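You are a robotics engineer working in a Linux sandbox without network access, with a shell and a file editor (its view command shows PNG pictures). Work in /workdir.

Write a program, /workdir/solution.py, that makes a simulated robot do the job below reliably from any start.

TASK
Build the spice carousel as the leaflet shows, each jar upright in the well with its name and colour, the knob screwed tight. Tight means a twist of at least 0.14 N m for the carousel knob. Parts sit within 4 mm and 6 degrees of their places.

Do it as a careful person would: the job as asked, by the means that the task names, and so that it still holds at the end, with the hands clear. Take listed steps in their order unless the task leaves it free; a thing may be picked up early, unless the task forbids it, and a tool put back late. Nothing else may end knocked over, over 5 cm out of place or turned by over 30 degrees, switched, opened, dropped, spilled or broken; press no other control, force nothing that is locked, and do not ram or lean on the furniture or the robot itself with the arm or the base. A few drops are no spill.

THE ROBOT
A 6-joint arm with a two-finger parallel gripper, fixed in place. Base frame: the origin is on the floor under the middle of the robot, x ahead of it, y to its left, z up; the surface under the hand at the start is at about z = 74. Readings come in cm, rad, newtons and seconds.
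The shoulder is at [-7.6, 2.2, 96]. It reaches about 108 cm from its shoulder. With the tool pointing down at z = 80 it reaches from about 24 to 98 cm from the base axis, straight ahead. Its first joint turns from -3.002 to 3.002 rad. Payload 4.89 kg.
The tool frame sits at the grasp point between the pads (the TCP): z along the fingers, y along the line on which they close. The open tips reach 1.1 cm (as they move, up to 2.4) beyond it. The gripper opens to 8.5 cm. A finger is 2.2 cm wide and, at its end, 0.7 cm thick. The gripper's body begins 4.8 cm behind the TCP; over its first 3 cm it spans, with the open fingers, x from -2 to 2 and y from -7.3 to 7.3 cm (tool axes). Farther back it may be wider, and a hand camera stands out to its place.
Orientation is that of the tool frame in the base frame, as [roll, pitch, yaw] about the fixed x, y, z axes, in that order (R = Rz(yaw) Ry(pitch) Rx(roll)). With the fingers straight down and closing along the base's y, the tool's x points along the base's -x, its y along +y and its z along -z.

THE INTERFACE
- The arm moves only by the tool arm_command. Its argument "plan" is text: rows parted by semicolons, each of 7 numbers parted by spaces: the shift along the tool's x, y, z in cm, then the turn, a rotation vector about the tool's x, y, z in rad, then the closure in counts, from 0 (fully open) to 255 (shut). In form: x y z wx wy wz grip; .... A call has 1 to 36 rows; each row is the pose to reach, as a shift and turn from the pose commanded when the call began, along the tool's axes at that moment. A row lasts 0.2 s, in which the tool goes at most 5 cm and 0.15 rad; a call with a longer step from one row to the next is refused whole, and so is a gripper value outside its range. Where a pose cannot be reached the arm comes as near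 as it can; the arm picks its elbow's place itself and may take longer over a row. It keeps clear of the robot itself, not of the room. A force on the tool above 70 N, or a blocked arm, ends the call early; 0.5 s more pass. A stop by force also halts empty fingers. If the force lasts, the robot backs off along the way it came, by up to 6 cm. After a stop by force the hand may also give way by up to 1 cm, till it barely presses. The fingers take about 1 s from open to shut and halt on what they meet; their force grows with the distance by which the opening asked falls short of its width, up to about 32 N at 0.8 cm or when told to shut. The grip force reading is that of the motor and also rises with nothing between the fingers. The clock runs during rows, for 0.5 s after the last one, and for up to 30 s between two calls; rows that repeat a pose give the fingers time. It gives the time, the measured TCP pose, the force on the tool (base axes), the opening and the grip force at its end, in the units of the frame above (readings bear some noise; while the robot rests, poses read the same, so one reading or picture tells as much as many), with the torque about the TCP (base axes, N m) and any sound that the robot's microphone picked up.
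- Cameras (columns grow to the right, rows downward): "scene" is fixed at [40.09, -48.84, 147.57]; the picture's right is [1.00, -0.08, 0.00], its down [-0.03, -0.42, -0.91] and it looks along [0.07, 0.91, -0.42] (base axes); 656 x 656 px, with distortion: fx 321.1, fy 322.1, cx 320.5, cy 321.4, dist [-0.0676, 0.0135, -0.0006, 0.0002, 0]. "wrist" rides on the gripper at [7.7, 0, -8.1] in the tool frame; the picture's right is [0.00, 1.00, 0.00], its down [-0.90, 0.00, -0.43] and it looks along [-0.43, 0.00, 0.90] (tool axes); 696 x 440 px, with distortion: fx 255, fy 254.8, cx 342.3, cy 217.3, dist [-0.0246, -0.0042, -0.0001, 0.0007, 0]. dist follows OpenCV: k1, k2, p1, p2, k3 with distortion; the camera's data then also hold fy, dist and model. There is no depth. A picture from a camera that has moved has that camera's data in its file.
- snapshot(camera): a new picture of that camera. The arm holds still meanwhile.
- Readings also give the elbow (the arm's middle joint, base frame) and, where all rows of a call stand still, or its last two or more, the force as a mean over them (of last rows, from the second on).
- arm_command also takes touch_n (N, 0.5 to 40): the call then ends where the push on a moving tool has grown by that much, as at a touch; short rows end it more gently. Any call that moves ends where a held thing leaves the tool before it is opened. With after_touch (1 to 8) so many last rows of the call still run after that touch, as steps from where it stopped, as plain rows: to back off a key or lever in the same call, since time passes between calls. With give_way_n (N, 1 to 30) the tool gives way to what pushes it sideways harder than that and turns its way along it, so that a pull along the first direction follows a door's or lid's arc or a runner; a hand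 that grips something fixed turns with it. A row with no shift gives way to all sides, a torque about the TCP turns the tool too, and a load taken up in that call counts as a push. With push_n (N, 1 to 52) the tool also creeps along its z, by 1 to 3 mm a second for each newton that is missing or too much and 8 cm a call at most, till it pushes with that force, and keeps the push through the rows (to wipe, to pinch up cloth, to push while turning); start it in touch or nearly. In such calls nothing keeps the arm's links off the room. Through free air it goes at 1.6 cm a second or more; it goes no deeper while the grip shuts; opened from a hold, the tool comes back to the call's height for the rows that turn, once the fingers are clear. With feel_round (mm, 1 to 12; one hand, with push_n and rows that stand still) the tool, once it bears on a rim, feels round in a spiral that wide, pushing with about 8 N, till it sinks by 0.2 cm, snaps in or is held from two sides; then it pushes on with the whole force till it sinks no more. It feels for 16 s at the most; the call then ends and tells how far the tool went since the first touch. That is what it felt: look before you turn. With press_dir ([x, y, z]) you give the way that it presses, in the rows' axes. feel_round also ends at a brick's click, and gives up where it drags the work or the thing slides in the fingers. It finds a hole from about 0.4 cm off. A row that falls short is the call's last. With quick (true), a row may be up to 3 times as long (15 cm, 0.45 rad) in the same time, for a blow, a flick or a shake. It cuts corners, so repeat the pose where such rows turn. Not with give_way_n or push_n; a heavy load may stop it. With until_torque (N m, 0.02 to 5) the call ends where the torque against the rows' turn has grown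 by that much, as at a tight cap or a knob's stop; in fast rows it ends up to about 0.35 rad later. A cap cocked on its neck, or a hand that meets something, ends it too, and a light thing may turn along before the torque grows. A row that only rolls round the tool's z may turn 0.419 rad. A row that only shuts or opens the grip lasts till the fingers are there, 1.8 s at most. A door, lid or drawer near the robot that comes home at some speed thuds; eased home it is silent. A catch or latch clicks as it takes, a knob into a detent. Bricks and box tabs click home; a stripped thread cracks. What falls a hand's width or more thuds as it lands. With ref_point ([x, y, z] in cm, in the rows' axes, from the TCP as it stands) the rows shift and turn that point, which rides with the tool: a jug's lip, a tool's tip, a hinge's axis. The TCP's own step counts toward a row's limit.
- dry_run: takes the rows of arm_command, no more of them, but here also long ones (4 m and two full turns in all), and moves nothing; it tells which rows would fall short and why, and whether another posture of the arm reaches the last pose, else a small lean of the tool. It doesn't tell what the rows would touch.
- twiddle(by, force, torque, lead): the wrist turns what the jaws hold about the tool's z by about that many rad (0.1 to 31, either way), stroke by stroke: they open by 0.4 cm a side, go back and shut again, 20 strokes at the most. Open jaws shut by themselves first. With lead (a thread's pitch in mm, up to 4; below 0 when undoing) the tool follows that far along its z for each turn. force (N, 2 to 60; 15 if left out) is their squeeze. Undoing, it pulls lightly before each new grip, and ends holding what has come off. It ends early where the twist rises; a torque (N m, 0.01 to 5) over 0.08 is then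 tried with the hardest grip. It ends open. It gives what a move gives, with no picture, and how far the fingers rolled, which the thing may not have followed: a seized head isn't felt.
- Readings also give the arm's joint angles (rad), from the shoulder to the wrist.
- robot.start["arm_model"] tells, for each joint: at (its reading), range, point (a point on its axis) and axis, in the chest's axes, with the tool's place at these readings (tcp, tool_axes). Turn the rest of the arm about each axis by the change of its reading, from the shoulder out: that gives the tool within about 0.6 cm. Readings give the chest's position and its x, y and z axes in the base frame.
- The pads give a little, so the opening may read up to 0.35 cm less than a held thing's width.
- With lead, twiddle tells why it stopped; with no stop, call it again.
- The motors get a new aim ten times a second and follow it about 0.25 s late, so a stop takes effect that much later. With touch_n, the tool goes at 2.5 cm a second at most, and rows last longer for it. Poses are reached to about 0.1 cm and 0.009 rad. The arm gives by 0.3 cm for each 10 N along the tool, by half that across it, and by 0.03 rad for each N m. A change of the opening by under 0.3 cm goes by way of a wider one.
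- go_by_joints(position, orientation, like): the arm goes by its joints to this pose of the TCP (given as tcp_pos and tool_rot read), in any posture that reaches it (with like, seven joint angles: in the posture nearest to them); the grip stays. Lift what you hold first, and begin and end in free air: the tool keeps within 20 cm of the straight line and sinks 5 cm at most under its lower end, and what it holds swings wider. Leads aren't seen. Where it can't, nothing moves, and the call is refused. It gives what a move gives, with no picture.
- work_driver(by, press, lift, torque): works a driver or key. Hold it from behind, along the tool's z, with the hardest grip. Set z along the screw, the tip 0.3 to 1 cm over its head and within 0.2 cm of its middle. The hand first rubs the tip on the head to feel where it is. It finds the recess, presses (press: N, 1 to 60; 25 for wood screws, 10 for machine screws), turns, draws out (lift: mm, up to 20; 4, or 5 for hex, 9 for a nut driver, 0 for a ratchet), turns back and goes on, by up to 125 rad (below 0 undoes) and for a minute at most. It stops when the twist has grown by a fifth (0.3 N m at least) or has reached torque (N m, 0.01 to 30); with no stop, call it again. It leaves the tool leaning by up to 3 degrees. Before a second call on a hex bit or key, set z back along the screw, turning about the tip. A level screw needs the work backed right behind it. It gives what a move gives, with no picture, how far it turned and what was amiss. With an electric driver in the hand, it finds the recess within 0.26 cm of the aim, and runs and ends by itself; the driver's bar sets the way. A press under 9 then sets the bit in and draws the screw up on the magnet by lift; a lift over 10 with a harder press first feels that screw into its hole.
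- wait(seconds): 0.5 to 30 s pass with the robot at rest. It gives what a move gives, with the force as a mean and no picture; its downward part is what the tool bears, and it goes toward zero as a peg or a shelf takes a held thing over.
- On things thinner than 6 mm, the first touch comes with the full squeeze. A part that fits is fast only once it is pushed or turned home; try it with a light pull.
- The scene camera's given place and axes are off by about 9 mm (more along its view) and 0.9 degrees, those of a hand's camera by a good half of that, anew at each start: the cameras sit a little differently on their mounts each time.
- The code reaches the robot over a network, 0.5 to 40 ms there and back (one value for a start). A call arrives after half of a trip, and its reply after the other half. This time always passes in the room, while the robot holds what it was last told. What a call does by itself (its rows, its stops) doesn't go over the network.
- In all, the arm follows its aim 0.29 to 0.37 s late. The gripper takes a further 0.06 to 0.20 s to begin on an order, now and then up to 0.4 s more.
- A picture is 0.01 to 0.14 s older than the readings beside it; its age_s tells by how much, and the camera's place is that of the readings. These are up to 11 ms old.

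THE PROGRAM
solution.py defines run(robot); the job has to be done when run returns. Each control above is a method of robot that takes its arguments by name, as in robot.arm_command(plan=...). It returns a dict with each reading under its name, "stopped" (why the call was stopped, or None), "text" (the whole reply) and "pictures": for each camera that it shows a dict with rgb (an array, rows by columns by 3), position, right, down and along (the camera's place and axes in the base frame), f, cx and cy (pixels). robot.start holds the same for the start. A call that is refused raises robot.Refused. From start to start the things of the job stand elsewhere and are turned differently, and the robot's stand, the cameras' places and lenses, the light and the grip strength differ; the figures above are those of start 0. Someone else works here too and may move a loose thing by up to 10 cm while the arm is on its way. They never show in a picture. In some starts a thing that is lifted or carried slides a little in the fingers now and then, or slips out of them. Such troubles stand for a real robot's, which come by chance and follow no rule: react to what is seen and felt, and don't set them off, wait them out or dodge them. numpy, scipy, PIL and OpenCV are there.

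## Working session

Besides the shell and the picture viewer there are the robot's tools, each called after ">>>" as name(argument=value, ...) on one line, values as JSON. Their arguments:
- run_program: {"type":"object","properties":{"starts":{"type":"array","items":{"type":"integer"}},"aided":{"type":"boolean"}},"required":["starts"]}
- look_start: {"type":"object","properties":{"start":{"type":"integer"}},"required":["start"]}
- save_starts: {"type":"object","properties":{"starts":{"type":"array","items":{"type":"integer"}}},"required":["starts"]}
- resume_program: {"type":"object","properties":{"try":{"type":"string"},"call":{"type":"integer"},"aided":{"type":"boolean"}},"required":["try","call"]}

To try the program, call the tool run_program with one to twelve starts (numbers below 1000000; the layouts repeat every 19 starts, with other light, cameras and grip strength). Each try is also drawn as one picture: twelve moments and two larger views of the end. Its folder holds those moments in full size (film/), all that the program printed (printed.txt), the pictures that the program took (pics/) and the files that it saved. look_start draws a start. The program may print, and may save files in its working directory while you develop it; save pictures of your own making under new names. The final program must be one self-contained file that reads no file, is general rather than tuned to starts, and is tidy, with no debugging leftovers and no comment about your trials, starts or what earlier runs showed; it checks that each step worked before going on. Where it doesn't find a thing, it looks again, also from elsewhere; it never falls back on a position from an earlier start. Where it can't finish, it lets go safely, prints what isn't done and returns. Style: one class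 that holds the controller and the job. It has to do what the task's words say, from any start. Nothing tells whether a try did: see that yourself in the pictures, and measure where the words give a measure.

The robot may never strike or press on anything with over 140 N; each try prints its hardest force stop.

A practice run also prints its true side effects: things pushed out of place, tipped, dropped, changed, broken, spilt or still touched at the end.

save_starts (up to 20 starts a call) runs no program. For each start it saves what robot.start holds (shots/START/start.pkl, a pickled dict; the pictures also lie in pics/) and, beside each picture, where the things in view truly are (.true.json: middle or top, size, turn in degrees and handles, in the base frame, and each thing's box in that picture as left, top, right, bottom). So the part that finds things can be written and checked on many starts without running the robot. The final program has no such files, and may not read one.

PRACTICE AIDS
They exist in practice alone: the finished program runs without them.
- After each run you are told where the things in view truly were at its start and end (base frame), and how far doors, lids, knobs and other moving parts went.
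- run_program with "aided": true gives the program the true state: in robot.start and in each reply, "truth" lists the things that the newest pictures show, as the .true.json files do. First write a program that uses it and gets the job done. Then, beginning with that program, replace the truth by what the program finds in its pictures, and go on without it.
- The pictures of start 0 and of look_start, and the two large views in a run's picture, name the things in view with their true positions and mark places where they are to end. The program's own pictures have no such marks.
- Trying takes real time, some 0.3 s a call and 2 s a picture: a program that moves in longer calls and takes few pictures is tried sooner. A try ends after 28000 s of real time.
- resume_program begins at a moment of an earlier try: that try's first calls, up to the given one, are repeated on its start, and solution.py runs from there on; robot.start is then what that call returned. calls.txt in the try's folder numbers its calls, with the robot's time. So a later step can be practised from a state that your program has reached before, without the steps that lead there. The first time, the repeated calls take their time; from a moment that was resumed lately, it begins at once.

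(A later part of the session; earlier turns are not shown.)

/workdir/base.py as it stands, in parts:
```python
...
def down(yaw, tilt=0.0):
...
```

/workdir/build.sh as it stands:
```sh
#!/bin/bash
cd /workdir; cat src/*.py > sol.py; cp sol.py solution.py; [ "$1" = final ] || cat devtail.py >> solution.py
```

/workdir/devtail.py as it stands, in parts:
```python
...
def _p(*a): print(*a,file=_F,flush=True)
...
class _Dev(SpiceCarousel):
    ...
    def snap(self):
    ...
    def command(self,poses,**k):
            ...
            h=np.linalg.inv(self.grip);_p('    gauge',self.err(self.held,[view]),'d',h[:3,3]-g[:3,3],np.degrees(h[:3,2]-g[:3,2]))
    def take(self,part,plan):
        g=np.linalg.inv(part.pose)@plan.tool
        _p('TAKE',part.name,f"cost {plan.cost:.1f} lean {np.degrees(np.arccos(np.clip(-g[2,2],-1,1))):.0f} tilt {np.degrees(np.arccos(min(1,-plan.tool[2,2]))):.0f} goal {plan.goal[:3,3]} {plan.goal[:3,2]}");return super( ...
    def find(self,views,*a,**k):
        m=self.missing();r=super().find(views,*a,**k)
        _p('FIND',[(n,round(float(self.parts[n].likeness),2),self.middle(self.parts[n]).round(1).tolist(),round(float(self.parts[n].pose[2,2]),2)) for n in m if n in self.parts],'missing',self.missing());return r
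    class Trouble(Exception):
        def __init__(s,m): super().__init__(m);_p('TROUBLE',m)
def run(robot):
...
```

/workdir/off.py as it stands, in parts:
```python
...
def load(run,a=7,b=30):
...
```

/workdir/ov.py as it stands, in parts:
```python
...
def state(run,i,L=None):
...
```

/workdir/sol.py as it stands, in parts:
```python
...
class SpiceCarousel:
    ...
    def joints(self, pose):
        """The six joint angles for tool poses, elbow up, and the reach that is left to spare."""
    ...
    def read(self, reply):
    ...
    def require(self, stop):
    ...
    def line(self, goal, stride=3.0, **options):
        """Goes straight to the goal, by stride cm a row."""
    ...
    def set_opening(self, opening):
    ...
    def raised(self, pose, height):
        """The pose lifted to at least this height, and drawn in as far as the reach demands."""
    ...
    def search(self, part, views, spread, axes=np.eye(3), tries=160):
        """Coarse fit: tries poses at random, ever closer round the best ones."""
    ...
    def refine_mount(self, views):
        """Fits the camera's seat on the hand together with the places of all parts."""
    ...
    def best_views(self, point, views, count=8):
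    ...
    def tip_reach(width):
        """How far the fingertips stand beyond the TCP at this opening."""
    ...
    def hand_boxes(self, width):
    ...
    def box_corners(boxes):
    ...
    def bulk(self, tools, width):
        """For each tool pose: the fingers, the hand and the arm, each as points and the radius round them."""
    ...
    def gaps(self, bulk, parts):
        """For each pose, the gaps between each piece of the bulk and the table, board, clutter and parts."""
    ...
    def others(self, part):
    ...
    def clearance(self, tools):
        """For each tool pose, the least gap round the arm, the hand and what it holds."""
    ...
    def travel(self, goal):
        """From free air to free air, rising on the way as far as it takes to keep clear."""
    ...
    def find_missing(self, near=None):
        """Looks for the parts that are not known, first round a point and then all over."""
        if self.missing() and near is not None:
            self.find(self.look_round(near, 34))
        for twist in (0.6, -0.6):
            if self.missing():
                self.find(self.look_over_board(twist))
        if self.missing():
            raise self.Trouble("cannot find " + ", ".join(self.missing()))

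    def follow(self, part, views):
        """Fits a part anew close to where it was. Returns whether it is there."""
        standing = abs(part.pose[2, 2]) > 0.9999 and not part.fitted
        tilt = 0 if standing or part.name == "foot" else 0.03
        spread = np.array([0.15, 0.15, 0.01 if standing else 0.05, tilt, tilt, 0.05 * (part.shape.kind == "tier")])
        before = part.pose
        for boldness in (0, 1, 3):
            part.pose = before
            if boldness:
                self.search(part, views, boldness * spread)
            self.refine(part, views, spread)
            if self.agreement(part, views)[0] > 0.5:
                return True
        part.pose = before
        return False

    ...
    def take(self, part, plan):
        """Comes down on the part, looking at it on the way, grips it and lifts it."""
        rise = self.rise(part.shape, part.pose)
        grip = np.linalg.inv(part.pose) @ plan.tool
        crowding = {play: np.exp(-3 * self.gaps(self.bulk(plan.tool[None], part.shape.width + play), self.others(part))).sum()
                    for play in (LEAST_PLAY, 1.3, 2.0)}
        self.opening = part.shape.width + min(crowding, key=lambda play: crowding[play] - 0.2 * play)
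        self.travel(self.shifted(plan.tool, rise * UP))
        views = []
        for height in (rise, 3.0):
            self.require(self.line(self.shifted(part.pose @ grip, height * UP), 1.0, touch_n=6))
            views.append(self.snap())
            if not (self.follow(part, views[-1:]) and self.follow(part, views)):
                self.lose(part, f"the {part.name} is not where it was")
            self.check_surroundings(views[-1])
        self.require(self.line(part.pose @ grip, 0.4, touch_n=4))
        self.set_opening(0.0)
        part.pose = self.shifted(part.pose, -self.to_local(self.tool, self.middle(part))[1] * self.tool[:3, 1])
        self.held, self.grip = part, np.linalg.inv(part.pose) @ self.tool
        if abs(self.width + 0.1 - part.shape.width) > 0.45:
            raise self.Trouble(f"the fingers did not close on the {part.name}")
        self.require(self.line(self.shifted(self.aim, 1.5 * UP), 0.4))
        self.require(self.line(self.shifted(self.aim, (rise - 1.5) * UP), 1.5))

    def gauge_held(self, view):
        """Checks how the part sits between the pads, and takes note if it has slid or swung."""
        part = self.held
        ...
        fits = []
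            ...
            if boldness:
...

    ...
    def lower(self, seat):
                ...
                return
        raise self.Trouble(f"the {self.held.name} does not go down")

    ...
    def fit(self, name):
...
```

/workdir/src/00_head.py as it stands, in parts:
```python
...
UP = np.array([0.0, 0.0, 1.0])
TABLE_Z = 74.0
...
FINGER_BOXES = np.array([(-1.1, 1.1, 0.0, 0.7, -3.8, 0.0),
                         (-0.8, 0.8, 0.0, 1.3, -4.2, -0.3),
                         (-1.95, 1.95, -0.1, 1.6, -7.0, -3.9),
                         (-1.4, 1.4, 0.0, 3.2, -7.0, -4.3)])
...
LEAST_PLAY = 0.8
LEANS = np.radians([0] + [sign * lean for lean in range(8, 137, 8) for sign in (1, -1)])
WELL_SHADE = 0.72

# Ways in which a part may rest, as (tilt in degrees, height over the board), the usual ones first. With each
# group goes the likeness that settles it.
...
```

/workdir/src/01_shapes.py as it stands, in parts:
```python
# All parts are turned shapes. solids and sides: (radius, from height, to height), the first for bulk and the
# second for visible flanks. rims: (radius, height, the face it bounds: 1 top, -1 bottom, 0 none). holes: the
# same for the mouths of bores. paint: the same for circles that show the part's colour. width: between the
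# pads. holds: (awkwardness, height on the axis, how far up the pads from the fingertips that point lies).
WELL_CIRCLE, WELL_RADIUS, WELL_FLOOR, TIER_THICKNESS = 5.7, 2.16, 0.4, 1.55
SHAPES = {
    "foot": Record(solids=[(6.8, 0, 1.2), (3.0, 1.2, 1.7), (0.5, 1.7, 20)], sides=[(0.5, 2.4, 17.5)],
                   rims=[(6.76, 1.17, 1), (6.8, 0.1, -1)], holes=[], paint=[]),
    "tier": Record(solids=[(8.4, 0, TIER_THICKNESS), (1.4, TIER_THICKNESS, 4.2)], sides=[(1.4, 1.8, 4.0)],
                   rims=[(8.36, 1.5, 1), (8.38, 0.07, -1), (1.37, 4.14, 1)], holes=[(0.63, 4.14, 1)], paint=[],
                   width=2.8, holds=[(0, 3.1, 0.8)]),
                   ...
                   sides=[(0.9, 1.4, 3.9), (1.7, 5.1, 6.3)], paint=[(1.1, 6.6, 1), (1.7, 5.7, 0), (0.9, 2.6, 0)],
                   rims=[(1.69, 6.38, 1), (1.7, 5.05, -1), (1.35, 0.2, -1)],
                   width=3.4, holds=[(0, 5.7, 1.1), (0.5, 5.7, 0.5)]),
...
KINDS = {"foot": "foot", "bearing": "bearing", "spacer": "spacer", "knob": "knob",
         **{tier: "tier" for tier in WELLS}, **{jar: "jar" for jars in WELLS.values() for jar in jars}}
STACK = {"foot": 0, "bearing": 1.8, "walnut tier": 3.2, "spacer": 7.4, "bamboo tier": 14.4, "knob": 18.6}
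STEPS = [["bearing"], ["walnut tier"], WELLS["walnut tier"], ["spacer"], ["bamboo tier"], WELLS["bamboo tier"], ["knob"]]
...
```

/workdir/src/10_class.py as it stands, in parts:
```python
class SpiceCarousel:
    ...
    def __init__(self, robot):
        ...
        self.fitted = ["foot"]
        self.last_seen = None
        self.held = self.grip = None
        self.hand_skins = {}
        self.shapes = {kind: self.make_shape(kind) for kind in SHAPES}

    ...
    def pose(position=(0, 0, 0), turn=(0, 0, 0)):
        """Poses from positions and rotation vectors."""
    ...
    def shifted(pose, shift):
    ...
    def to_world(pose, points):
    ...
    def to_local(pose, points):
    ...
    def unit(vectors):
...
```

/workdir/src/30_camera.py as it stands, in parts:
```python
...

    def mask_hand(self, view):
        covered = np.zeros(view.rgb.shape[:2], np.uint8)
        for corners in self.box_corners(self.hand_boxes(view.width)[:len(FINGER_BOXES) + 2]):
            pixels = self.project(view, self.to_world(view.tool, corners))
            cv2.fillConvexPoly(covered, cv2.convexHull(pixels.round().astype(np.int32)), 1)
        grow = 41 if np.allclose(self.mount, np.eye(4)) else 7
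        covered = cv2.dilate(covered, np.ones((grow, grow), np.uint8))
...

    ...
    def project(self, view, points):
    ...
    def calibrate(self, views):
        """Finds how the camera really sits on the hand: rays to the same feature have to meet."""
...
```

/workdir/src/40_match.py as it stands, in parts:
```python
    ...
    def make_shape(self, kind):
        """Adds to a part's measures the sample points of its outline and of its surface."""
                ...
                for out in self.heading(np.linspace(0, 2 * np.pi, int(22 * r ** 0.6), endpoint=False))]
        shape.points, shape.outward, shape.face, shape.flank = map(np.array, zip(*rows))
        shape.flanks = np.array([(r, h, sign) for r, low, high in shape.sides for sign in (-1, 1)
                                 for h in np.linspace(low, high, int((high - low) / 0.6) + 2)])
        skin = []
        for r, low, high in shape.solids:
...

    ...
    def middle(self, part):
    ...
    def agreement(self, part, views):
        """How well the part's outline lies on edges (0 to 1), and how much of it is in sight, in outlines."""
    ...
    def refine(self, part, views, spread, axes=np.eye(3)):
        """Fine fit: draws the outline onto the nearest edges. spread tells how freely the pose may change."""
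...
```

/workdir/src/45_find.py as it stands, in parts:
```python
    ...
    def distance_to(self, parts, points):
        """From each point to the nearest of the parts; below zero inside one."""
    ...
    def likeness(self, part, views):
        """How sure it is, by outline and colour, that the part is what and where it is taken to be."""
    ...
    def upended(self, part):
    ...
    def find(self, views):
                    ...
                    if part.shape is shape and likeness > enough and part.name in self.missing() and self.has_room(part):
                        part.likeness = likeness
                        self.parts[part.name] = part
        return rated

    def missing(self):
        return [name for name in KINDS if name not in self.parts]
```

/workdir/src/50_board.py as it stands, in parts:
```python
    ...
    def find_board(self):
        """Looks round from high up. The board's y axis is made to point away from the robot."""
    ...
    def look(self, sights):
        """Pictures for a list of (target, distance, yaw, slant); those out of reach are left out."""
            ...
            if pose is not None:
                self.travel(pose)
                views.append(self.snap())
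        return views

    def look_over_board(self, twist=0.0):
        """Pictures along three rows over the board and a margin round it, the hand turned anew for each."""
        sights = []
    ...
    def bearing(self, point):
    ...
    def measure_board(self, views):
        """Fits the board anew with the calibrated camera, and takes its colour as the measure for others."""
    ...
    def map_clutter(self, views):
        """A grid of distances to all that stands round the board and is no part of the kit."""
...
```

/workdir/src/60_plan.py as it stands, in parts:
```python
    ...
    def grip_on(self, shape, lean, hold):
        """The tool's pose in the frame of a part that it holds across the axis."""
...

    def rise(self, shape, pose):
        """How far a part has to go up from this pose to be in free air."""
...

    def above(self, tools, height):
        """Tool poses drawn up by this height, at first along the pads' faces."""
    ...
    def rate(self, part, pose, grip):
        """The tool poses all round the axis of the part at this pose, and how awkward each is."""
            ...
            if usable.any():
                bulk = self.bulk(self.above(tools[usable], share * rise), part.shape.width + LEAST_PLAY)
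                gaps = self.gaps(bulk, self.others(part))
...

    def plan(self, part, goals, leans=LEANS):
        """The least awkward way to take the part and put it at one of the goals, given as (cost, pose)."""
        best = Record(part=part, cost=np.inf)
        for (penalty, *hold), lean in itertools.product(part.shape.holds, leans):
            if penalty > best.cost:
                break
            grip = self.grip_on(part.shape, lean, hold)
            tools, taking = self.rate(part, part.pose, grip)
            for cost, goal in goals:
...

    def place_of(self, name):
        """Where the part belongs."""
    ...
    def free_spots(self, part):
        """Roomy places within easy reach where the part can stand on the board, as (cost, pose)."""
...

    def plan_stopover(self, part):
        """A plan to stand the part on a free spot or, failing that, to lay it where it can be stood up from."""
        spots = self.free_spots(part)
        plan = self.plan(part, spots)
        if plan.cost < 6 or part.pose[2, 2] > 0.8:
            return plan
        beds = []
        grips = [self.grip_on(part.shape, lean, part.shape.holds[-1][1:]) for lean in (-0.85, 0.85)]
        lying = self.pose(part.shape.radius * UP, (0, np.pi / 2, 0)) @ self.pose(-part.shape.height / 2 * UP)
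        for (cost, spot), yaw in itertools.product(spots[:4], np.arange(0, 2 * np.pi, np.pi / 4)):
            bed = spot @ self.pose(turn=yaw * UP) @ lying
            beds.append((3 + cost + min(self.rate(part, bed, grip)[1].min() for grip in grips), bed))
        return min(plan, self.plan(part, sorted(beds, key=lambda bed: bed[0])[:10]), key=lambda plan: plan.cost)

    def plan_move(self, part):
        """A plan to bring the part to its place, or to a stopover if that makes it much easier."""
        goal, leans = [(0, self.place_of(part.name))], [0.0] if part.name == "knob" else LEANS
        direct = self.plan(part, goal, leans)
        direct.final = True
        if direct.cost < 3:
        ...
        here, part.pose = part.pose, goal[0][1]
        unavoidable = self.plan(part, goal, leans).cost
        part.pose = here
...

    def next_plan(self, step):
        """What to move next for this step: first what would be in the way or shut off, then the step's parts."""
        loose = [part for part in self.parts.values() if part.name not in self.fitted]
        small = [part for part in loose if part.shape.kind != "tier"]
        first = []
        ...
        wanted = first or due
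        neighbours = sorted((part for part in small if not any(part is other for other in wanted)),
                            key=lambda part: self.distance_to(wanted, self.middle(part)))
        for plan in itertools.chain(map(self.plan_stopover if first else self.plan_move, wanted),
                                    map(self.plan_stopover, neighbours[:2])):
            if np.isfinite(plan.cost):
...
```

View /tmp/m.png

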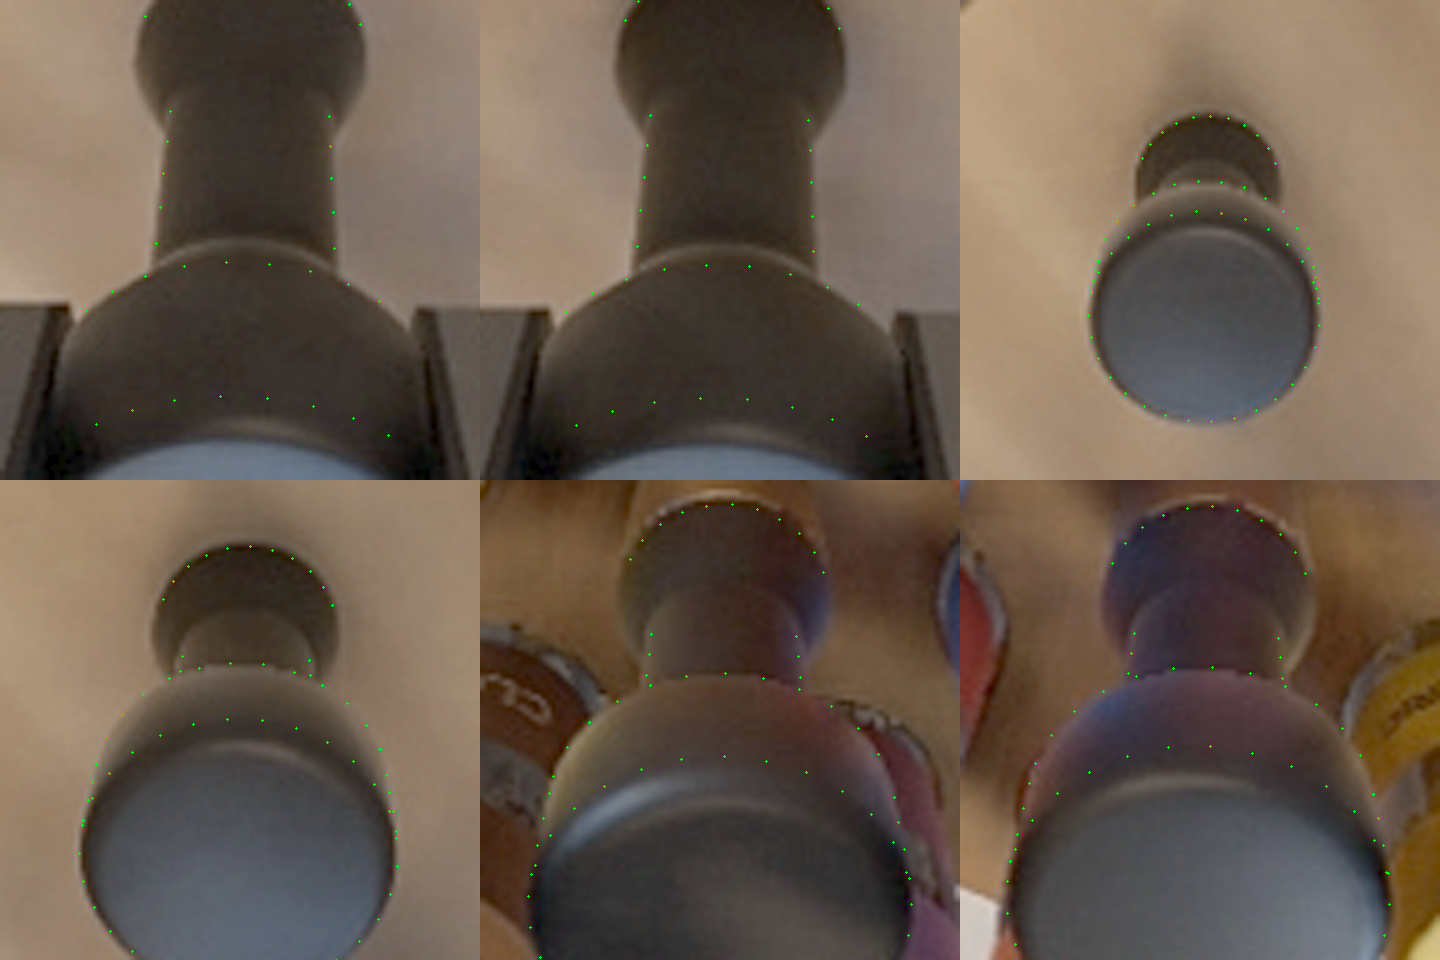

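```bash
cd /workdir && python - <<'E'
s=open('src/40_match.py').read()
s=s.replace("""        shape.points, shape.outward, shape.face, shape.flank = map(np.array, zip(*rows))
""","""        shape.points, shape.outward, shape.face, shape.flank = map(np.array, zip(*rows))
        rounded = shape.face == 2
        shape.outward[rounded], shape.face[rounded] = self.unit(0.4 * UP - shape.outward[rounded]), 0
""");open('src/40_match.py','w').write(s)
s=open('src/01_shapes.py').read()
s=s.replace("""# second for visible flanks. rims: (radius, height, the face it bounds: 1 top, -1 bottom, 0 none). holes: the
# same for the mouths of bores. paint: the same for circles that show the part's colour. width: between the
# pads. holds: (awkwardness, height on the axis, how far up the pads from the fingertips that point lies).""",
"""# second for visible flanks. rims: (radius, height, the face it bounds: 1 top, 2 rounded top, -1 bottom, 0 none).
# holes: the same for the mouths of bores. paint: the same for circles that show the part's colour. width: between
# the pads. holds: (awkwardness, height on the axis, how far up the pads from the fingertips that point lies).""")
open('src/01_shapes.py','w').write(s)
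E
./build.sh; cat > t15.py <<'E'
from ov import *
L=pickle.load(open('runs/016_start0/log.pkl','rb'))
D=[]
for i in (3,4,5,6,7,8,11,12,13):
    c,v=state('016_start0',i,L);p=c.parts['knob']
    t=[t for t in L[i]['truth'] if 'knob' in t['name']][0];D.append((c,v,p,np.array(t['centre'])))
for top,holes,low,bot in itertools.product([(1.66,6.44,2)],[[],[(1.45,6.6,1)]],[(1.7,5.05,-1),(1.68,4.9,-1)],[(1.35,.2,-1),(1.35,.08,-1)]):
    SHAPES['knob'].rims=[top,low,bot];SHAPES['knob'].holes=holes;R=[];A=[]
    for c,v,p,t in D:
        p.shape=c.make_shape('knob');p.pose=c.pose(t-3.3*UP);c.refine(p,[v],(.1,.1,.1,.03,.03,0));R.append((c.middle(p)-t)@v.tool[:3,:3]);A.append(c.agreement(p,[v])[0])
    R=np.array(R);print(holes,low,bot,'\n x',R[:,0],'z',R[:,2],np.mean(A).round(2))
E
python t15.py
```

```text
[] (1.7, 5.05, -1) (1.35, 0.2, -1) 
 x [0.17 0.23 0.12 0.12 0.17 0.16 0.16 0.14 0.07] z [-0.25 -0.32 -0.1  -0.09 -0.11 -0.09 -0.03 -0.12 -0.15] 0.89
[] (1.7, 5.05, -1) (1.35, 0.08, -1) 
 x [0.11 0.17 0.11 0.1  0.13 0.13 0.13 0.12 0.05] z [-0.2  -0.28 -0.11 -0.09 -0.09 -0.07 -0.02 -0.11 -0.14] 0.89
[] (1.68, 4.9, -1) (1.35, 0.2, -1) 
 x [0.09 0.15 0.09 0.06 0.11 0.09 0.12 0.1  0.  ] z [-0.17 -0.25 -0.02 -0.   -0.05 -0.02  0.02 -0.07 -0.07] 0.88
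[] (1.68, 4.9, -1) (1.35, 0.08, -1) 
 x [ 0.03  0.09  0.08  0.04  0.08  0.06  0.1   0.07 -0.02] z [-0.12 -0.2  -0.03 -0.   -0.03 -0.    0.03 -0.06 -0.06] 0.88
[(1.45, 6.6, 1)] (1.7, 5.05, -1) (1.35, 0.2, -1) 
 x [0.15 0.22 0.16 0.15 0.19 0.18 0.17 0.15 0.09] z [-0.2  -0.28 -0.18 -0.16 -0.16 -0.14 -0.06 -0.15 -0.18] 0.87
[(1.45, 6.6, 1)] (1.7, 5.05, -1) (1.35, 0.08, -1) 
 x [0.08 0.15 0.16 0.13 0.15 0.14 0.16 0.13 0.05] z [-0.15 -0.23 -0.21 -0.14 -0.13 -0.11 -0.06 -0.14 -0.15] 0.87
[(1.45, 6.6, 1)] (1.68, 4.9, -1) (1.35, 0.2, -1) 
 x [0.15 0.21 0.1  0.12 0.13 0.12 0.14 0.11 0.06] z [-0.2  -0.28 -0.06 -0.11 -0.08 -0.07 -0.02 -0.1  -0.14] 0.86
[(1.45, 6.6, 1)] (1.68, 4.9, -1) (1.35, 0.08, -1) 
 x [0.08 0.14 0.12 0.08 0.1  0.09 0.1  0.07 0.03] z [-0.15 -0.22 -0.13 -0.08 -0.07 -0.05 -0.   -0.08 -0.12] 0.86
```

```bash
cd /workdir && python - <<'E'
def sub(f,*pairs):
    s=open(f).read()
    for a,b in pairs:
        assert s.count(a)==1,(f,a,s.count(a))
        s=s.replace(a,b)
    open(f,'w').write(s)
open('ed.py','w').write('''def sub(f,*pairs):
    s=open(f).read()
    for a,b in pairs:
        assert s.count(a)==1,(f,a,s.count(a))
        s=s.replace(a,b)
    open(f,'w').write(s)
''')
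sub('src/01_shapes.py',("rims=[(1.69, 6.38, 1), (1.7, 5.05, -1), (1.35, 0.2, -1)]","rims=[(1.66, 6.44, 2), (1.68, 4.9, -1), (1.35, 0.08, -1)]"))
sub('src/00_head.py',("WELL_SHADE = 0.72\n","WELL_SHADE = 0.72\nTHREAD_TRAVEL, THREAD_PITCH_MM, KNOB_TORQUE = 0.9, 1.25, 0.22\n"))
sub('src/10_class.py',("        self.last_seen = None\n        self.held = self.grip = None\n","        self.held = self.grip = self.taken_from = None\n"))
sub('src/45_find.py',("""                        part.likeness = likeness
                        self.parts[part.name] = part
        return rated
""","""                        if shape.holes and part.pose[2, 2] < 0:
                            part.pose = self.upended(part)
                        self.parts[part.name] = part
"""),
("""    def missing(self):
        return [name for name in KINDS if name not in self.parts]
""",'''    def landmark(self):
        """The part by which the carousel is located: the foot or, once there is one, the top tier."""
        return [name for name in self.fitted if KINDS[name] in ("foot", "tier")][-1]

    def missing(self):
        return [name for name in KINDS if name not in self.parts and (name not in self.fitted or name == self.landmark())]
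'''))
sub('src/50_board.py',("""                self.travel(pose)
                views.append(self.snap())
        return views
""","""                self.travel(pose)
                views.append(self.snap())
                if self.held:
                    self.blot(views[-1], views[-1].free, self.to_world(self.held_pose(), self.held.shape.skin), 0)
        return views
"""))
sub('src/30_camera.py',("""    def mask_hand(self, view):
        covered = np.zeros(view.rgb.shape[:2], np.uint8)
        for corners in self.box_corners(self.hand_boxes(view.width)[:len(FINGER_BOXES) + 2]):
            pixels = self.project(view, self.to_world(view.tool, corners))
            cv2.fillConvexPoly(covered, cv2.convexHull(pixels.round().astype(np.int32)), 1)
""","""    def blot(self, view, mask, points, value):
        cv2.fillConvexPoly(mask, cv2.convexHull(self.project(view, points).round().astype(np.int32)), value)

    def mask_hand(self, view):
        covered = np.zeros(view.rgb.shape[:2], np.uint8)
        for corners in self.box_corners(self.hand_boxes(view.width)[:len(FINGER_BOXES) + 2]):
            self.blot(view, covered, self.to_world(view.tool, corners), 1)
"""))
sub('src/60_plan.py',("""    def rise(self, shape, pose):""",'''    def grips_on(self, shape):
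        """All ways to hold a part, as (awkwardness, grip), the easiest first. A jar can also be held by its ends."""
        grips = [(penalty, self.grip_on(shape, lean, hold)) for penalty, *hold in shape.holds for lean in LEANS]
        if shape.kind == "jar":
            pad = self.pose((1.2 - self.tip_reach(shape.height)) * UP)
            grips += [(1.5, self.pose(shape.height / 2 * UP, (turn, 0, 0)) @ pad) for turn in (np.pi / 2, -np.pi / 2)]
        return grips

    @staticmethod
    def span(shape, grip):
        """The distance between the pads in this grip."""
        return shape.height if abs(grip[2, 1]) > 0.7 else shape.width

    def rise(self, shape, pose):'''),
("share * rise), part.shape.width + LEAST_PLAY)","share * rise), self.span(part.shape, grip) + LEAST_PLAY)"),
("def plan(self, part, goals, leans=LEANS):","def plan(self, part, goals, grips=None):"),
("""        for (penalty, *hold), lean in itertools.product(part.shape.holds, leans):
            if penalty > best.cost:
                break
            grip = self.grip_on(part.shape, lean, hold)
""","""        for penalty, grip in grips or self.grips_on(part.shape):
            if penalty > best.cost:
                break
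"""),
("""    def plan_stopover(self, part):
        \"\"\"A plan to stand the part on a free spot or, failing that, to lay it where it can be stood up from.\"\"\"
        spots = self.free_spots(part)
        plan = self.plan(part, spots)
        if plan.cost < 6 or part.pose[2, 2] > 0.8:
            return plan
        beds = []
""","""    def free_beds(self, part):
        \"\"\"Places where the part can lie and be stood up from, as (cost, pose).\"\"\"
        beds = []
"""),
("itertools.product(spots[:4], np.arange","itertools.product(self.free_spots(part)[:4], np.arange"),
("""        return min(plan, self.plan(part, sorted(beds, key=lambda bed: bed[0])[:10]), key=lambda plan: plan.cost)
""","""        return sorted(beds, key=lambda bed: bed[0])[:16]

    def plan_stopover(self, part):
        \"\"\"A plan to stand the part on a free spot or, where that is too awkward, to lay it on a bed.\"\"\"
        plan = self.plan(part, self.free_spots(part))
        if plan.cost < 6 or part.pose[2, 2] > 0.8:
            return plan
        return min(plan, self.plan(part, self.free_beds(part)), key=lambda plan: plan.cost)
"""),
("""        \"\"\"A plan to bring the part to its place, or to a stopover if that makes it much easier.\"\"\"
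        goal, leans = [(0, self.place_of(part.name))], [0.0] if part.name == "knob" else LEANS
        direct = self.plan(part, goal, leans)
""","""        \"\"\"A plan to bring the part to its place, or to a stopover if it is not upright or that makes it much easier.\"\"\"
        if part.pose[2, 2] < 0.995:
            return self.plan_stopover(part)
        goal = [(0, self.place_of(part.name))]
        grips = [(penalty, grip) for penalty, grip in self.grips_on(part.shape) if part.name != "knob" or grip[2, 2] < -0.999]
        direct = self.plan(part, goal, grips)
"""),
("self.plan(part, goal, leans).cost","self.plan(part, goal, grips).cost"),
("""        loose = [part for part in self.parts.values() if part.name not in self.fitted]
""","""        loose = self.loose()
"""),
("""        neighbours = sorted((part for part in small if not any(part is other for other in wanted)),
                            key=lambda part: self.distance_to(wanted, self.middle(part)))
""","""        neighbours = sorted((part for part in small if 0 < self.distance_to(wanted, self.middle(part)) < 10),
                            key=lambda part: self.distance_to(wanted, self.middle(part)))
"""),
("neighbours[:2]","neighbours"),
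("""    def next_plan(self, step):""","""    def loose(self):
        return [part for part in self.parts.values() if part.name not in self.fitted and part is not self.held]

    def next_plan(self, step):"""))
E
cat > src/65_track.py <<'E'

    # ------------------------------------------------------------------ keeping track

    def survey(self):
        """Finds the board, calibrates the camera over it, and finds the parts and what stands round them."""
        self.find_board()
        views = self.look_over_board()
        middle = self.to_world(self.board, np.array([-20.0, 0, 0]))
        views += self.look([(middle, 36, self.bearing(middle) + yaw, slant)
                            for yaw, slant in ((2.6, 0), (1.3, 0.45), (0, -0.4), (-1.3, 0.45), (-2.6, 0))])
        self.calibrate(views)
        self.measure_board(views)
        self.find(views)
        self.map_clutter(views)
        self.refine_mount(views + self.look_round(middle, 22))
        self.find_missing()

    def look_round(self, point, distance):
        return self.look([(point, distance, self.bearing(point) + yaw, slant)
                          for yaw, slant in ((-1.2, 0.45), (-0.6, 0.0), (0, 0.45), (1.2, 0.45), (0.6, -0.3))])

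    def find_missing(self):
        """Looks all over the board and round it for the parts whose places are not known."""
        for twist in (0.6, -0.6):
            if self.missing():
                views = self.look_over_board(twist)
                self.forget_moved(views)
                self.find(views)
        if self.missing():
            raise self.Trouble("cannot find " + ", ".join(self.missing()))

    def follow(self, part, views):
        """Fits a part anew close to where it was. Returns whether it is there."""
        turn = 0.05 * (part.shape.kind == "tier")
        if part.name in self.fitted[1:]:
            spread, axes = np.array([0.15, 0.15, 0.02, 0.03, 0.03, turn]), np.eye(3)
        elif part.pose[2, 2] > 0.9999:
            spread, axes = np.array([0.15, 0.15, 0.01, 0, 0, turn]), np.eye(3)
        else:
            spread, axes = np.r_[0.15 - 0.12 * abs(part.pose[2, :3]), 0.03, 0.03, turn], part.pose[:3, :3]
        before = part.pose
        for boldness in (0, 1, 3):
            part.pose = before
            if boldness:
                self.search(part, views, boldness * spread, axes)
            self.refine(part, views, spread, axes)
            if self.agreement(part, views)[0] > 0.5:
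                return True
        part.pose = before
        return False

    def follow_carousel(self, views):
        """Notes how the top tier has tilted and turned, and whether the whole carousel has been shifted."""
        landmark, foot = self.parts[self.landmark()], self.parts["foot"]
        rod, place = foot.pose, self.place_of(landmark.name)[:3, 3]
        landmark.pose = self.shifted(landmark.pose, place - landmark.pose[:3, 3])
        if self.agreement(landmark, views)[1] > 0.2 and not self.follow(landmark, views):
            self.parts = {name: part for name, part in self.parts.items() if name not in self.fitted}
            raise self.Trouble("the carousel is not where it was")
        shift = (landmark.pose[:3, 3] - place) * (1, 1, 0)
        self.restack(self.shifted(rod, shift) if np.linalg.norm(shift) > 0.3 else rod)

    def restack(self, foot):
        """Derives the poses of the fitted parts from those of the foot and the top tier."""
        for name in self.fitted:
            if name == "foot" or name != self.landmark():
                pose = foot if name == "foot" else self.place_of(name)
                self.parts[name] = Record(name=name, shape=self.shapes[KINDS[name]], pose=pose)

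    def forget_moved(self, views):
        """Forgets the loose parts that the pictures should show and do not."""
        for part in self.loose():
            near = [view for view in self.best_views(self.middle(part), views, 4)
                    if np.linalg.norm(self.middle(part) - view.pose[:3, 3]) < (32 if len(views) == 1 else 50)]
            agreement, amount = self.agreement(part, near)
            if amount > 0.35 and agreement < (0.25 if len(near) == 1 else 0.4) and not self.follow(part, near):
                del self.parts[part.name]

    def is_home(self, part, views):
        """Whether the pictures show the part at its place."""
        place = self.place_of(part.name)
        if not self.follow(part, views):
            return False
        shift, turn = self.step(place, part.pose)
        angle = np.linalg.norm(turn if part.shape.kind == "tier" else part.pose[:3, 2] - place[:3, 2])
        return np.linalg.norm(shift) < 0.4 and angle < np.radians(5)

    def held_pose(self):
        return self.tool @ np.linalg.inv(self.grip)

    def holds(self):
        """Whether the opening is that of the part that should be in the hand."""
        return abs(self.width + 0.1 - self.span(self.held.shape, self.grip)) < 0.45

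    def gauge_held(self, view):
        """Checks how the part sits between the pads, and takes note if it has slid or swung."""
        part = self.held
        part.pose = expected = self.held_pose()
        middle, axes = self.middle(part), self.tool[:3, :3]
        fits = []
        for boldness in (0, 1, 2, 4):
            part.pose = expected
            if boldness:
                self.search(part, [view], boldness * np.array([0.2, 0.02, 0.2, 0.003, 0.06, 0.01]), axes)
            self.refine(part, [view], (0.1, 0.05, 0.1, 0.005, 0.03, 0.02), axes)
            fits.append((self.agreement(part, [view])[0] - 0.02 * boldness, part.pose))
            if fits[-1][0] > 0.7:
                break
        agreement, part.pose = max(fits, key=lambda fit: fit[0])
        shift, ray = self.middle(part) - middle, self.unit(middle - view.pose[:3, 3])
        swing = np.linalg.norm(self.step(expected, part.pose)[1][:3 if part.shape.kind == "tier" else 2])
        unmoved = np.linalg.norm(shift - 0.6 * (shift @ ray) * ray) < 0.13 and swing < 0.12 / part.shape.size
        if unmoved or agreement < 0.4:
            part.pose = expected
        self.grip = np.linalg.inv(part.pose) @ self.tool
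        if not self.holds():
            raise self.Trouble(f"the {part.name} is not in the hand")
E
cat > src/70_hand.py <<'E'

    # ------------------------------------------------------------------ handling

    def take(self, plan):
        """Comes down on the part, looking at it on the way, grips it and lifts it."""
        part = plan.part
        grip = np.linalg.inv(part.pose) @ plan.tool
        rise, span = self.rise(part.shape, part.pose), self.span(part.shape, grip)
        self.opening = min(span + np.array([LEAST_PLAY, 1.3, 2.0]), key=lambda opening: np.exp(
            -3 * self.gaps(self.bulk(plan.tool[None], opening), self.others(part))).sum() - 0.2 * opening)
        self.travel(self.above(plan.tool, rise))
        views = []
        for height, stride, touch in ((3.0, 1.0, 6), (0.0, 0.4, 4)):
            views.append(self.snap())
            self.forget_moved(views[-1:])
            if self.missing() or not (self.follow(part, views[-1:]) and self.follow(part, views)):
                raise self.Trouble("the parts are not where they were")
            self.require(self.line(self.above(part.pose @ grip, height), stride, touch_n=touch))
        self.set_opening(0.0)
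        part.pose = self.shifted(part.pose, -self.to_local(self.tool, self.middle(part))[1] * self.tool[:3, 1])
        self.held, self.grip, self.taken_from = part, np.linalg.inv(part.pose) @ self.tool, part.pose
        if not self.holds():
            raise self.Trouble(f"the fingers did not close on the {part.name}")
        gripping = self.aim
        self.require(self.line(self.above(gripping, 3.0), 0.5, touch_n=12))
        self.require(self.line(self.above(gripping, max(rise, 3.0)), 1.5))

    def carry(self, goal, final):
        """Brings the held part to just above its goal. Returns the tool's height once the part is down."""
        part = self.held
        self.gauge_held(self.snap())
        tools, costs = self.rate(part, goal, self.grip)
        if final and part.shape.kind == "tier":
            costs[1:] = np.inf
        if final and part.name == "knob":
            costs += self.joints(tools)[0][:, 5]
        if np.isinf(costs.min()):
            raise self.Trouble(f"the {part.name} cannot be put down as it sits in the hand")
        roll = np.linalg.inv(goal) @ tools[costs.argmin()] @ np.linalg.inv(self.grip)
        rise = self.rise(part.shape, goal)
        height = rise - 0.7 if final and part.name in STACK else 1.8
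        self.travel(self.above(goal @ roll @ self.grip, rise))
        self.require(self.line(self.shifted(goal @ roll @ self.grip, height * UP), 1.0, touch_n=6))
        view = self.snap()
        self.gauge_held(view)
        if final:
            self.follow_carousel([view])
            goal = self.place_of(part.name)
        self.require(self.line(self.shifted(goal @ roll @ self.grip, height * UP), 0.1, touch_n=6))
        return (goal @ roll @ self.grip)[2, 3]

    def sink(self, height, stride, touch):
        """Straight down to this height, or to a touch. Returns whether there was one."""
        return bool(self.line(self.shifted(self.aim, (height - self.aim[2, 3]) * UP), stride, touch_n=touch))

    def insert(self, seat, slack):
        """Lowers the held part until it bears with the tool at this height, feeling its way where it catches."""
        for _ in range(3):
            way = self.aim[2, 3] - seat
            if way < 1.2 or not self.sink(seat + 0.4, min(way / 8, 0.5), 7):
                self.sink(seat - 0.6, 0.06, 3)
            if self.tool[2, 3] > seat + slack:
                self.command([self.aim] * 3, push_n=9, feel_round=4, press_dir=(-self.aim[2, :3]).tolist())
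                self.aim = self.tool.copy()
            if not self.holds():
                break
            if self.tool[2, 3] <= seat + slack:
                return
        raise self.Trouble(f"the {self.held.name} does not go down")

    def let_go(self):
        """Opens the fingers and draws the hand up into free air."""
        part, releasing = self.held, self.aim
        part.pose = self.held_pose()
        self.set_opening(self.span(part.shape, self.grip) + LEAST_PLAY)
        self.held = None
        self.require(self.line(self.above(releasing, 3.5), 0.8))
        self.require(self.line(self.above(releasing, max(self.rise(part.shape, part.pose), 4.0)), 2.0))

    def set_aside(self, goal):
        """Puts the held part down on a free place."""
        part = self.held
        seat = self.carry(goal, False)
        if not self.sink(seat + 0.5, 0.25, 5):
            self.sink(seat - 1.0, 0.08, 3)
        if self.tool[2, 3] > seat + 1.0:
            raise self.Trouble(f"something is under the {part.name}")
        self.let_go()
        part.pose = goal if part.shape.kind != "tier" else part.pose
        if not self.follow(part, [self.snap()]):
            raise self.Trouble(f"the {part.name} did not stay where it was put")

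    def put_home(self):
        """Puts the held part at its place and checks that it is there."""
        part = self.held
        seat = self.carry(self.place_of(part.name), True)
        if part.name == "knob":
            self.screw(seat)
        else:
            self.insert(seat, 0.6)
        self.let_go()
        views = [self.snap()]
        self.follow_carousel(views)
        part.pose = self.place_of(part.name)
        if not self.is_home(part, views):
            raise self.Trouble(f"the {part.name} does not sit at its place")
        self.fitted.append(part.name)

    def twiddle(self, turn):
        """Turns the knob stroke by stroke. Returns whether it came to be tight."""
        self.read(self.robot.twiddle(by=turn, lead=np.sign(turn).item() * THREAD_PITCH_MM,
                                     torque=KNOB_TORQUE * (1 if turn > 0 else 2)))
        self.aim = self.tool.copy()
        return "torque asked for" in (self.reply["stopped"] or "")

    def screw(self, seat):
        """Starts the held knob on its thread and screws it tight. One that jams on the way is taken off again."""
        knob = self.held
        self.insert(seat + THREAD_TRAVEL, 0.22)
        for _ in range(2):
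            self.command(self.aim @ self.pose(turn=np.linspace(0.2, 2.4, 12)[:, None] * UP), push_n=5, until_torque=0.15)
            self.aim = self.tool.copy()
        if not self.line(self.shifted(self.aim, 0.6 * UP), 0.05, touch_n=3):
            raise self.Trouble("the knob did not take the thread")
        tight = any(self.twiddle(20) for _ in range(5)) and self.twiddle(2)
        knob.pose = place = self.place_of("knob")
        views = [self.snap()]
        self.search(knob, views, (0.03, 0.03, 0.5, 0, 0, 0))
        self.refine(knob, views, (0.03, 0.03, 0.2, 0, 0, 0))
        self.grip = np.linalg.inv(knob.pose) @ self.tool
        if not tight or knob.pose[2, 3] > place[2, 3] + 0.45:
            for _ in range(4):
                self.twiddle(-20)
                if self.holds():
                    break
            raise self.Trouble("the knob does not screw home")
E
cat > src/80_job.py <<'E'

    # ------------------------------------------------------------------ the job

    def back_off(self):
        """Lets go of what is not properly held, and goes up until the hand is in free air."""
        if self.held and not self.holds():
            self.set_opening(max(self.span(self.held.shape, self.grip), self.width) + LEAST_PLAY)
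            del self.parts[self.held.name]
            self.held = None
        poses = np.array([self.above(self.aim, height) for height in range(24)])
        poses = poses[:max(np.sum(self.joints(poses)[1] > 0.2), 1)]
        self.line(poses[np.argmax(np.minimum(self.clearance(poses), 1.0))], 1.0, touch_n=15)

    def recover(self, step):
        """After a setback: gets clear, looks again how things stand, and frees the hand."""
        self.back_off()
        views = self.look_round(self.tool[:3, 3] * (1, 1, 0) + (TABLE_Z + 5) * UP, 34)
        self.forget_moved(views)
        for name in step:
            if name in self.missing() and name != "knob" and "foot" in self.parts:
                part = Record(name=name, shape=self.shapes[KINDS[name]], pose=self.place_of(name))
                if self.is_home(part, views) and self.likeness(part, views) > 0.55 and part.name == name:
                    self.parts[name] = part
                    self.fitted.append(name)
        self.find(views)
        self.find_missing()
        if "foot" not in self.parts or self.landmark() == "foot":
            self.restack(self.pose(self.parts[self.landmark()].pose[:3, 3] - STACK[self.landmark()] * UP))
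        for part in self.loose():
            if part.name in step and part.name != "knob" and self.is_home(part, self.best_views(self.middle(part), views)):
                self.fitted.append(part.name)
        if self.held:
            self.free_hand()

    def free_hand(self):
        """Puts the held part down where that is easiest."""
        part = self.held
        goals = self.free_spots(part) + [(1.5, self.taken_from)] + (self.free_beds(part) if part.shape.height > 5 else [])
        self.set_aside(min(goals, key=lambda goal: goal[0] + self.rate(part, goal[1], self.grip)[1].min())[1])

    def fit_one(self, step):
        """Works until one more part of this step is at its place."""
        count, setback = len(self.fitted), None
        for _ in range(10):
            try:
                if setback:
                    self.recover(step)
                    setback = None
                if len(self.fitted) == count:
                    plan = self.next_plan(step)
                    self.take(plan)
                    if plan.final:
                        self.put_home()
                    else:
                        self.set_aside(plan.goal)
                if len(self.fitted) > count:
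                    return
            except (self.Trouble, self.robot.Refused) as trouble:
                setback = str(trouble)
        raise self.Trouble(setback or "the parts do not come within easy reach")

    def withdraw(self):
        """Leaves the hand empty and clear of the work."""
        self.back_off()
        if self.held:
            self.free_hand()
        self.travel(self.raised(self.aim, TABLE_Z + 38))

    def run(self):
        try:
            self.survey()
            for step in STEPS:
                while not set(step) <= set(self.fitted):
                    self.fit_one(step)
            print("The carousel is built and its knob is tight.")
        except (self.Trouble, self.robot.Refused) as trouble:
            print(f"Stopped: {trouble}. Not fitted:", ", ".join(name for name in sum(STEPS, []) if name not in self.fitted))
        try:
            self.withdraw()
        except (self.Trouble, self.robot.Refused) as trouble:
            print(f"The hand is not clear: {trouble}.")
E
python - <<'E'
from ed import sub
sub('devtail.py',("def take(self,part,plan):\n","def take(self,plan):\n        part=plan.part\n"),("super().take(part,plan)","super().take(plan)"),("round(float(self.parts[n].likeness),2),","round(float(self.agreement(self.parts[n],self.best_views(self.middle(self.parts[n]),views))[0]),2),"),
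("""{plan.goal[:3,2]}")""","""{plan.goal[:3,2]} {'' if plan.final else 'STOPOVER'} span {self.span(part.shape,g)}")"""),
("_p('TROUBLE',m)","_p('TROUBLE',m);print('T:',m[:50])"))
E
./build.sh; python t10.py 1 2 4 5 6 7 10 11 12 13 16 17; cat t4.py
```

```text
Still running in the background as job /tmp/bash_jobs.1000/166af933a434 (pid 3258).
```

```bash
cat /tmp/bash_jobs.1000/166af933a434/std*; top -bn1 | head -12
```

```text
top - 15:41:38 up  2:21,  0 users,  load average: 1.00, 0.92, 0.73
Tasks: 83 total, 2 running, 81 sleep, 0 d-sleep, 0 stopped, 0 zombie
%Cpu(s): 51.2 us,  0.0 sy,  0.0 ni, 46.3 id,  2.4 wa,  0.0 hi,  0.0 si,  0.0 st 
MiB Mem :   3984.8 total,   2970.9 free,    815.1 used,    419.8 buff/cache     
MiB Swap:      0.0 total,      0.0 free,      0.0 used.   3169.6 avail Mem 

  PID USER      PR  NI    VIRT    RES    SHR S  %CPU  %MEM     TIME+ COMMAND
 3269 agent     20   0 1039856 573740  57264 R  99.2  14.1   9:46.12 python3.13
    1 root      10 -10   66148  13624  10040 S   0.0   0.3   0:21.95 process_a+
    2 root      20   0       0      0      0 S   0.0   0.0   0:00.00 kthreadd
    3 root      20   0       0      0      0 S   0.0   0.0   0:00.00 pool_work+
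    4 root       0 -20       0      0      0 I   0.0   0.0   0:00.00 kworker/R+
```

```bash
cd /workdir; kill -INT 3269; sleep 2; cat /tmp/bash_jobs.1000/166af933a434/std* | cut -c1-400
```

```text
Traceback (most recent call last):
  File "/workdir/t10.py", line 12, in <module>
    pl=c.next_plan(step);n+=1
  File "/workdir/sol.py", line 1075, in next_plan
    for plan in itertools.chain(map(self.plan_stopover if first else self.plan_move, wanted),
                ~~~~~~~~~~~~~~~^^^^^^^^^^^^^^^^^^^^^^^^^^^^^^^^^^^^^^^^^^^^^^^^^^^^^^^^^^^^^^
  File "/workdir/sol.py", line 1036, in plan_move
    direct = self.plan(part, goal, grips)
  File "/workdir/sol.py", line 980, in plan
    tools, taking = self.rate(part, part.pose, grip)
                    ~~~~~~~~~^^^^^^^^^^^^^^^^^^^^^^^
  File "/workdir/sol.py", line 968, in rate
    bulk = self.bulk(self.above(tools[usable], share * rise), self.span(part.shape, grip) + LEAST_PLAY)
  File "/workdir/sol.py", line 874, in bulk
    segments = np.array([self.links(joints)[1] for joints in self.joints(tools)[0]])
                         ~~~~~~~~~~~~~~~~~~^^^
KeyboardInterrupt
1 56s bear 1.4 l0U | bear 3.1 l40 | waln 2.3 l40 | garl 9.9 l120 s-19L | garl 3.6 l48U | knob 0.6 l8U
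2 37s bear 1.8 l8U | bear 3.2 l40 | waln 2.3 l40 | clov 2.3 l32
4 33s bear 3.1 l40 | waln 2.3 l40 | suma 1.5 l32 | there is no way to take the cloves
5 100s bear 1.6 l0U | bear 1.4 l0U | bear 3.2 l40 | waln 2.3 l40 | garl 6.0 l104L | garl 3.6 l48U | cumi 7.8 l112 s16L | cumi 3.3 l48U
6 62s bear 2.1 l16 s8U | bear 1.4 l8U | bear 3.8 l40 | waln 2.3 l40 | pepp 4.3 l64U | turm 5.8 l56 s-10U
7 49s bear 1.7 l8U | bear 3.3 l40 | waln 2.3 l40 | sage 2.1 l32 s10U
10 44s bear 3.1 l40 | waln 2.3 l40 | juni 4.0 l64U
11 98s bear 3.2 l40 | waln 2.3 l40 | thym 6.0 l88L | thym 3.5 l48U | juni 4.3 l64U | cumi 8.7 l64 s17L | cumi 3.4 l48U
12 42s bear 1.6 l8U | bear 3.3 l40 | waln 2.4 l40
13 59s bear 3.4 l40 | waln 2.4 l40 | cumi 5.7 l88 s11L | cumi 3.4 l48U
16 58s bear 3.4 l40 | waln 2.3 l40 | cumi 6.4 l112L | cumi 3.5 l56U
from off import *
for s in map(int,sys.argv[1:]):
    c,V,T=load(f'008_start{s}');t0=time.time()
    R=c.find(V);o=[]
    for n,p in c.parts.items():
        t=[t for k,t in T.items() if n in k]
        e=np.linalg.norm(c.middle(p)-t[0]['centre']) if t else -1
        tilt=np.degrees(np.arccos(min(p.pose[2,2],1)))
        rival=max([l for l,q in R if q.name==n and (np.linalg.norm(c.middle(q)-c.middle(p))>.6 or q.pose[:3,2]@p.pose[:3,2]<(.9 if n!='bearing' else -2))],default=0)
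        if e>.25 or tilt>3 or rival>p.likeness-.2 or p.likeness<.72: o.append(f"{n} {p.likeness:.2f}/{rival:.2f} e{e:.2f} t{tilt:.0f} h{np.degrees(np.arctan2(p.pose[1,2],p.pose[0,2])):.0f}")
    print(s,f'{time.time()-t0:.0f}s',c.missing(),' | '.join(o))
    pickle.dump(({n:p.pose for n,p in c.parts.items()},c.board),open(f'runs/008_start{s}/found.pkl','wb'))
```

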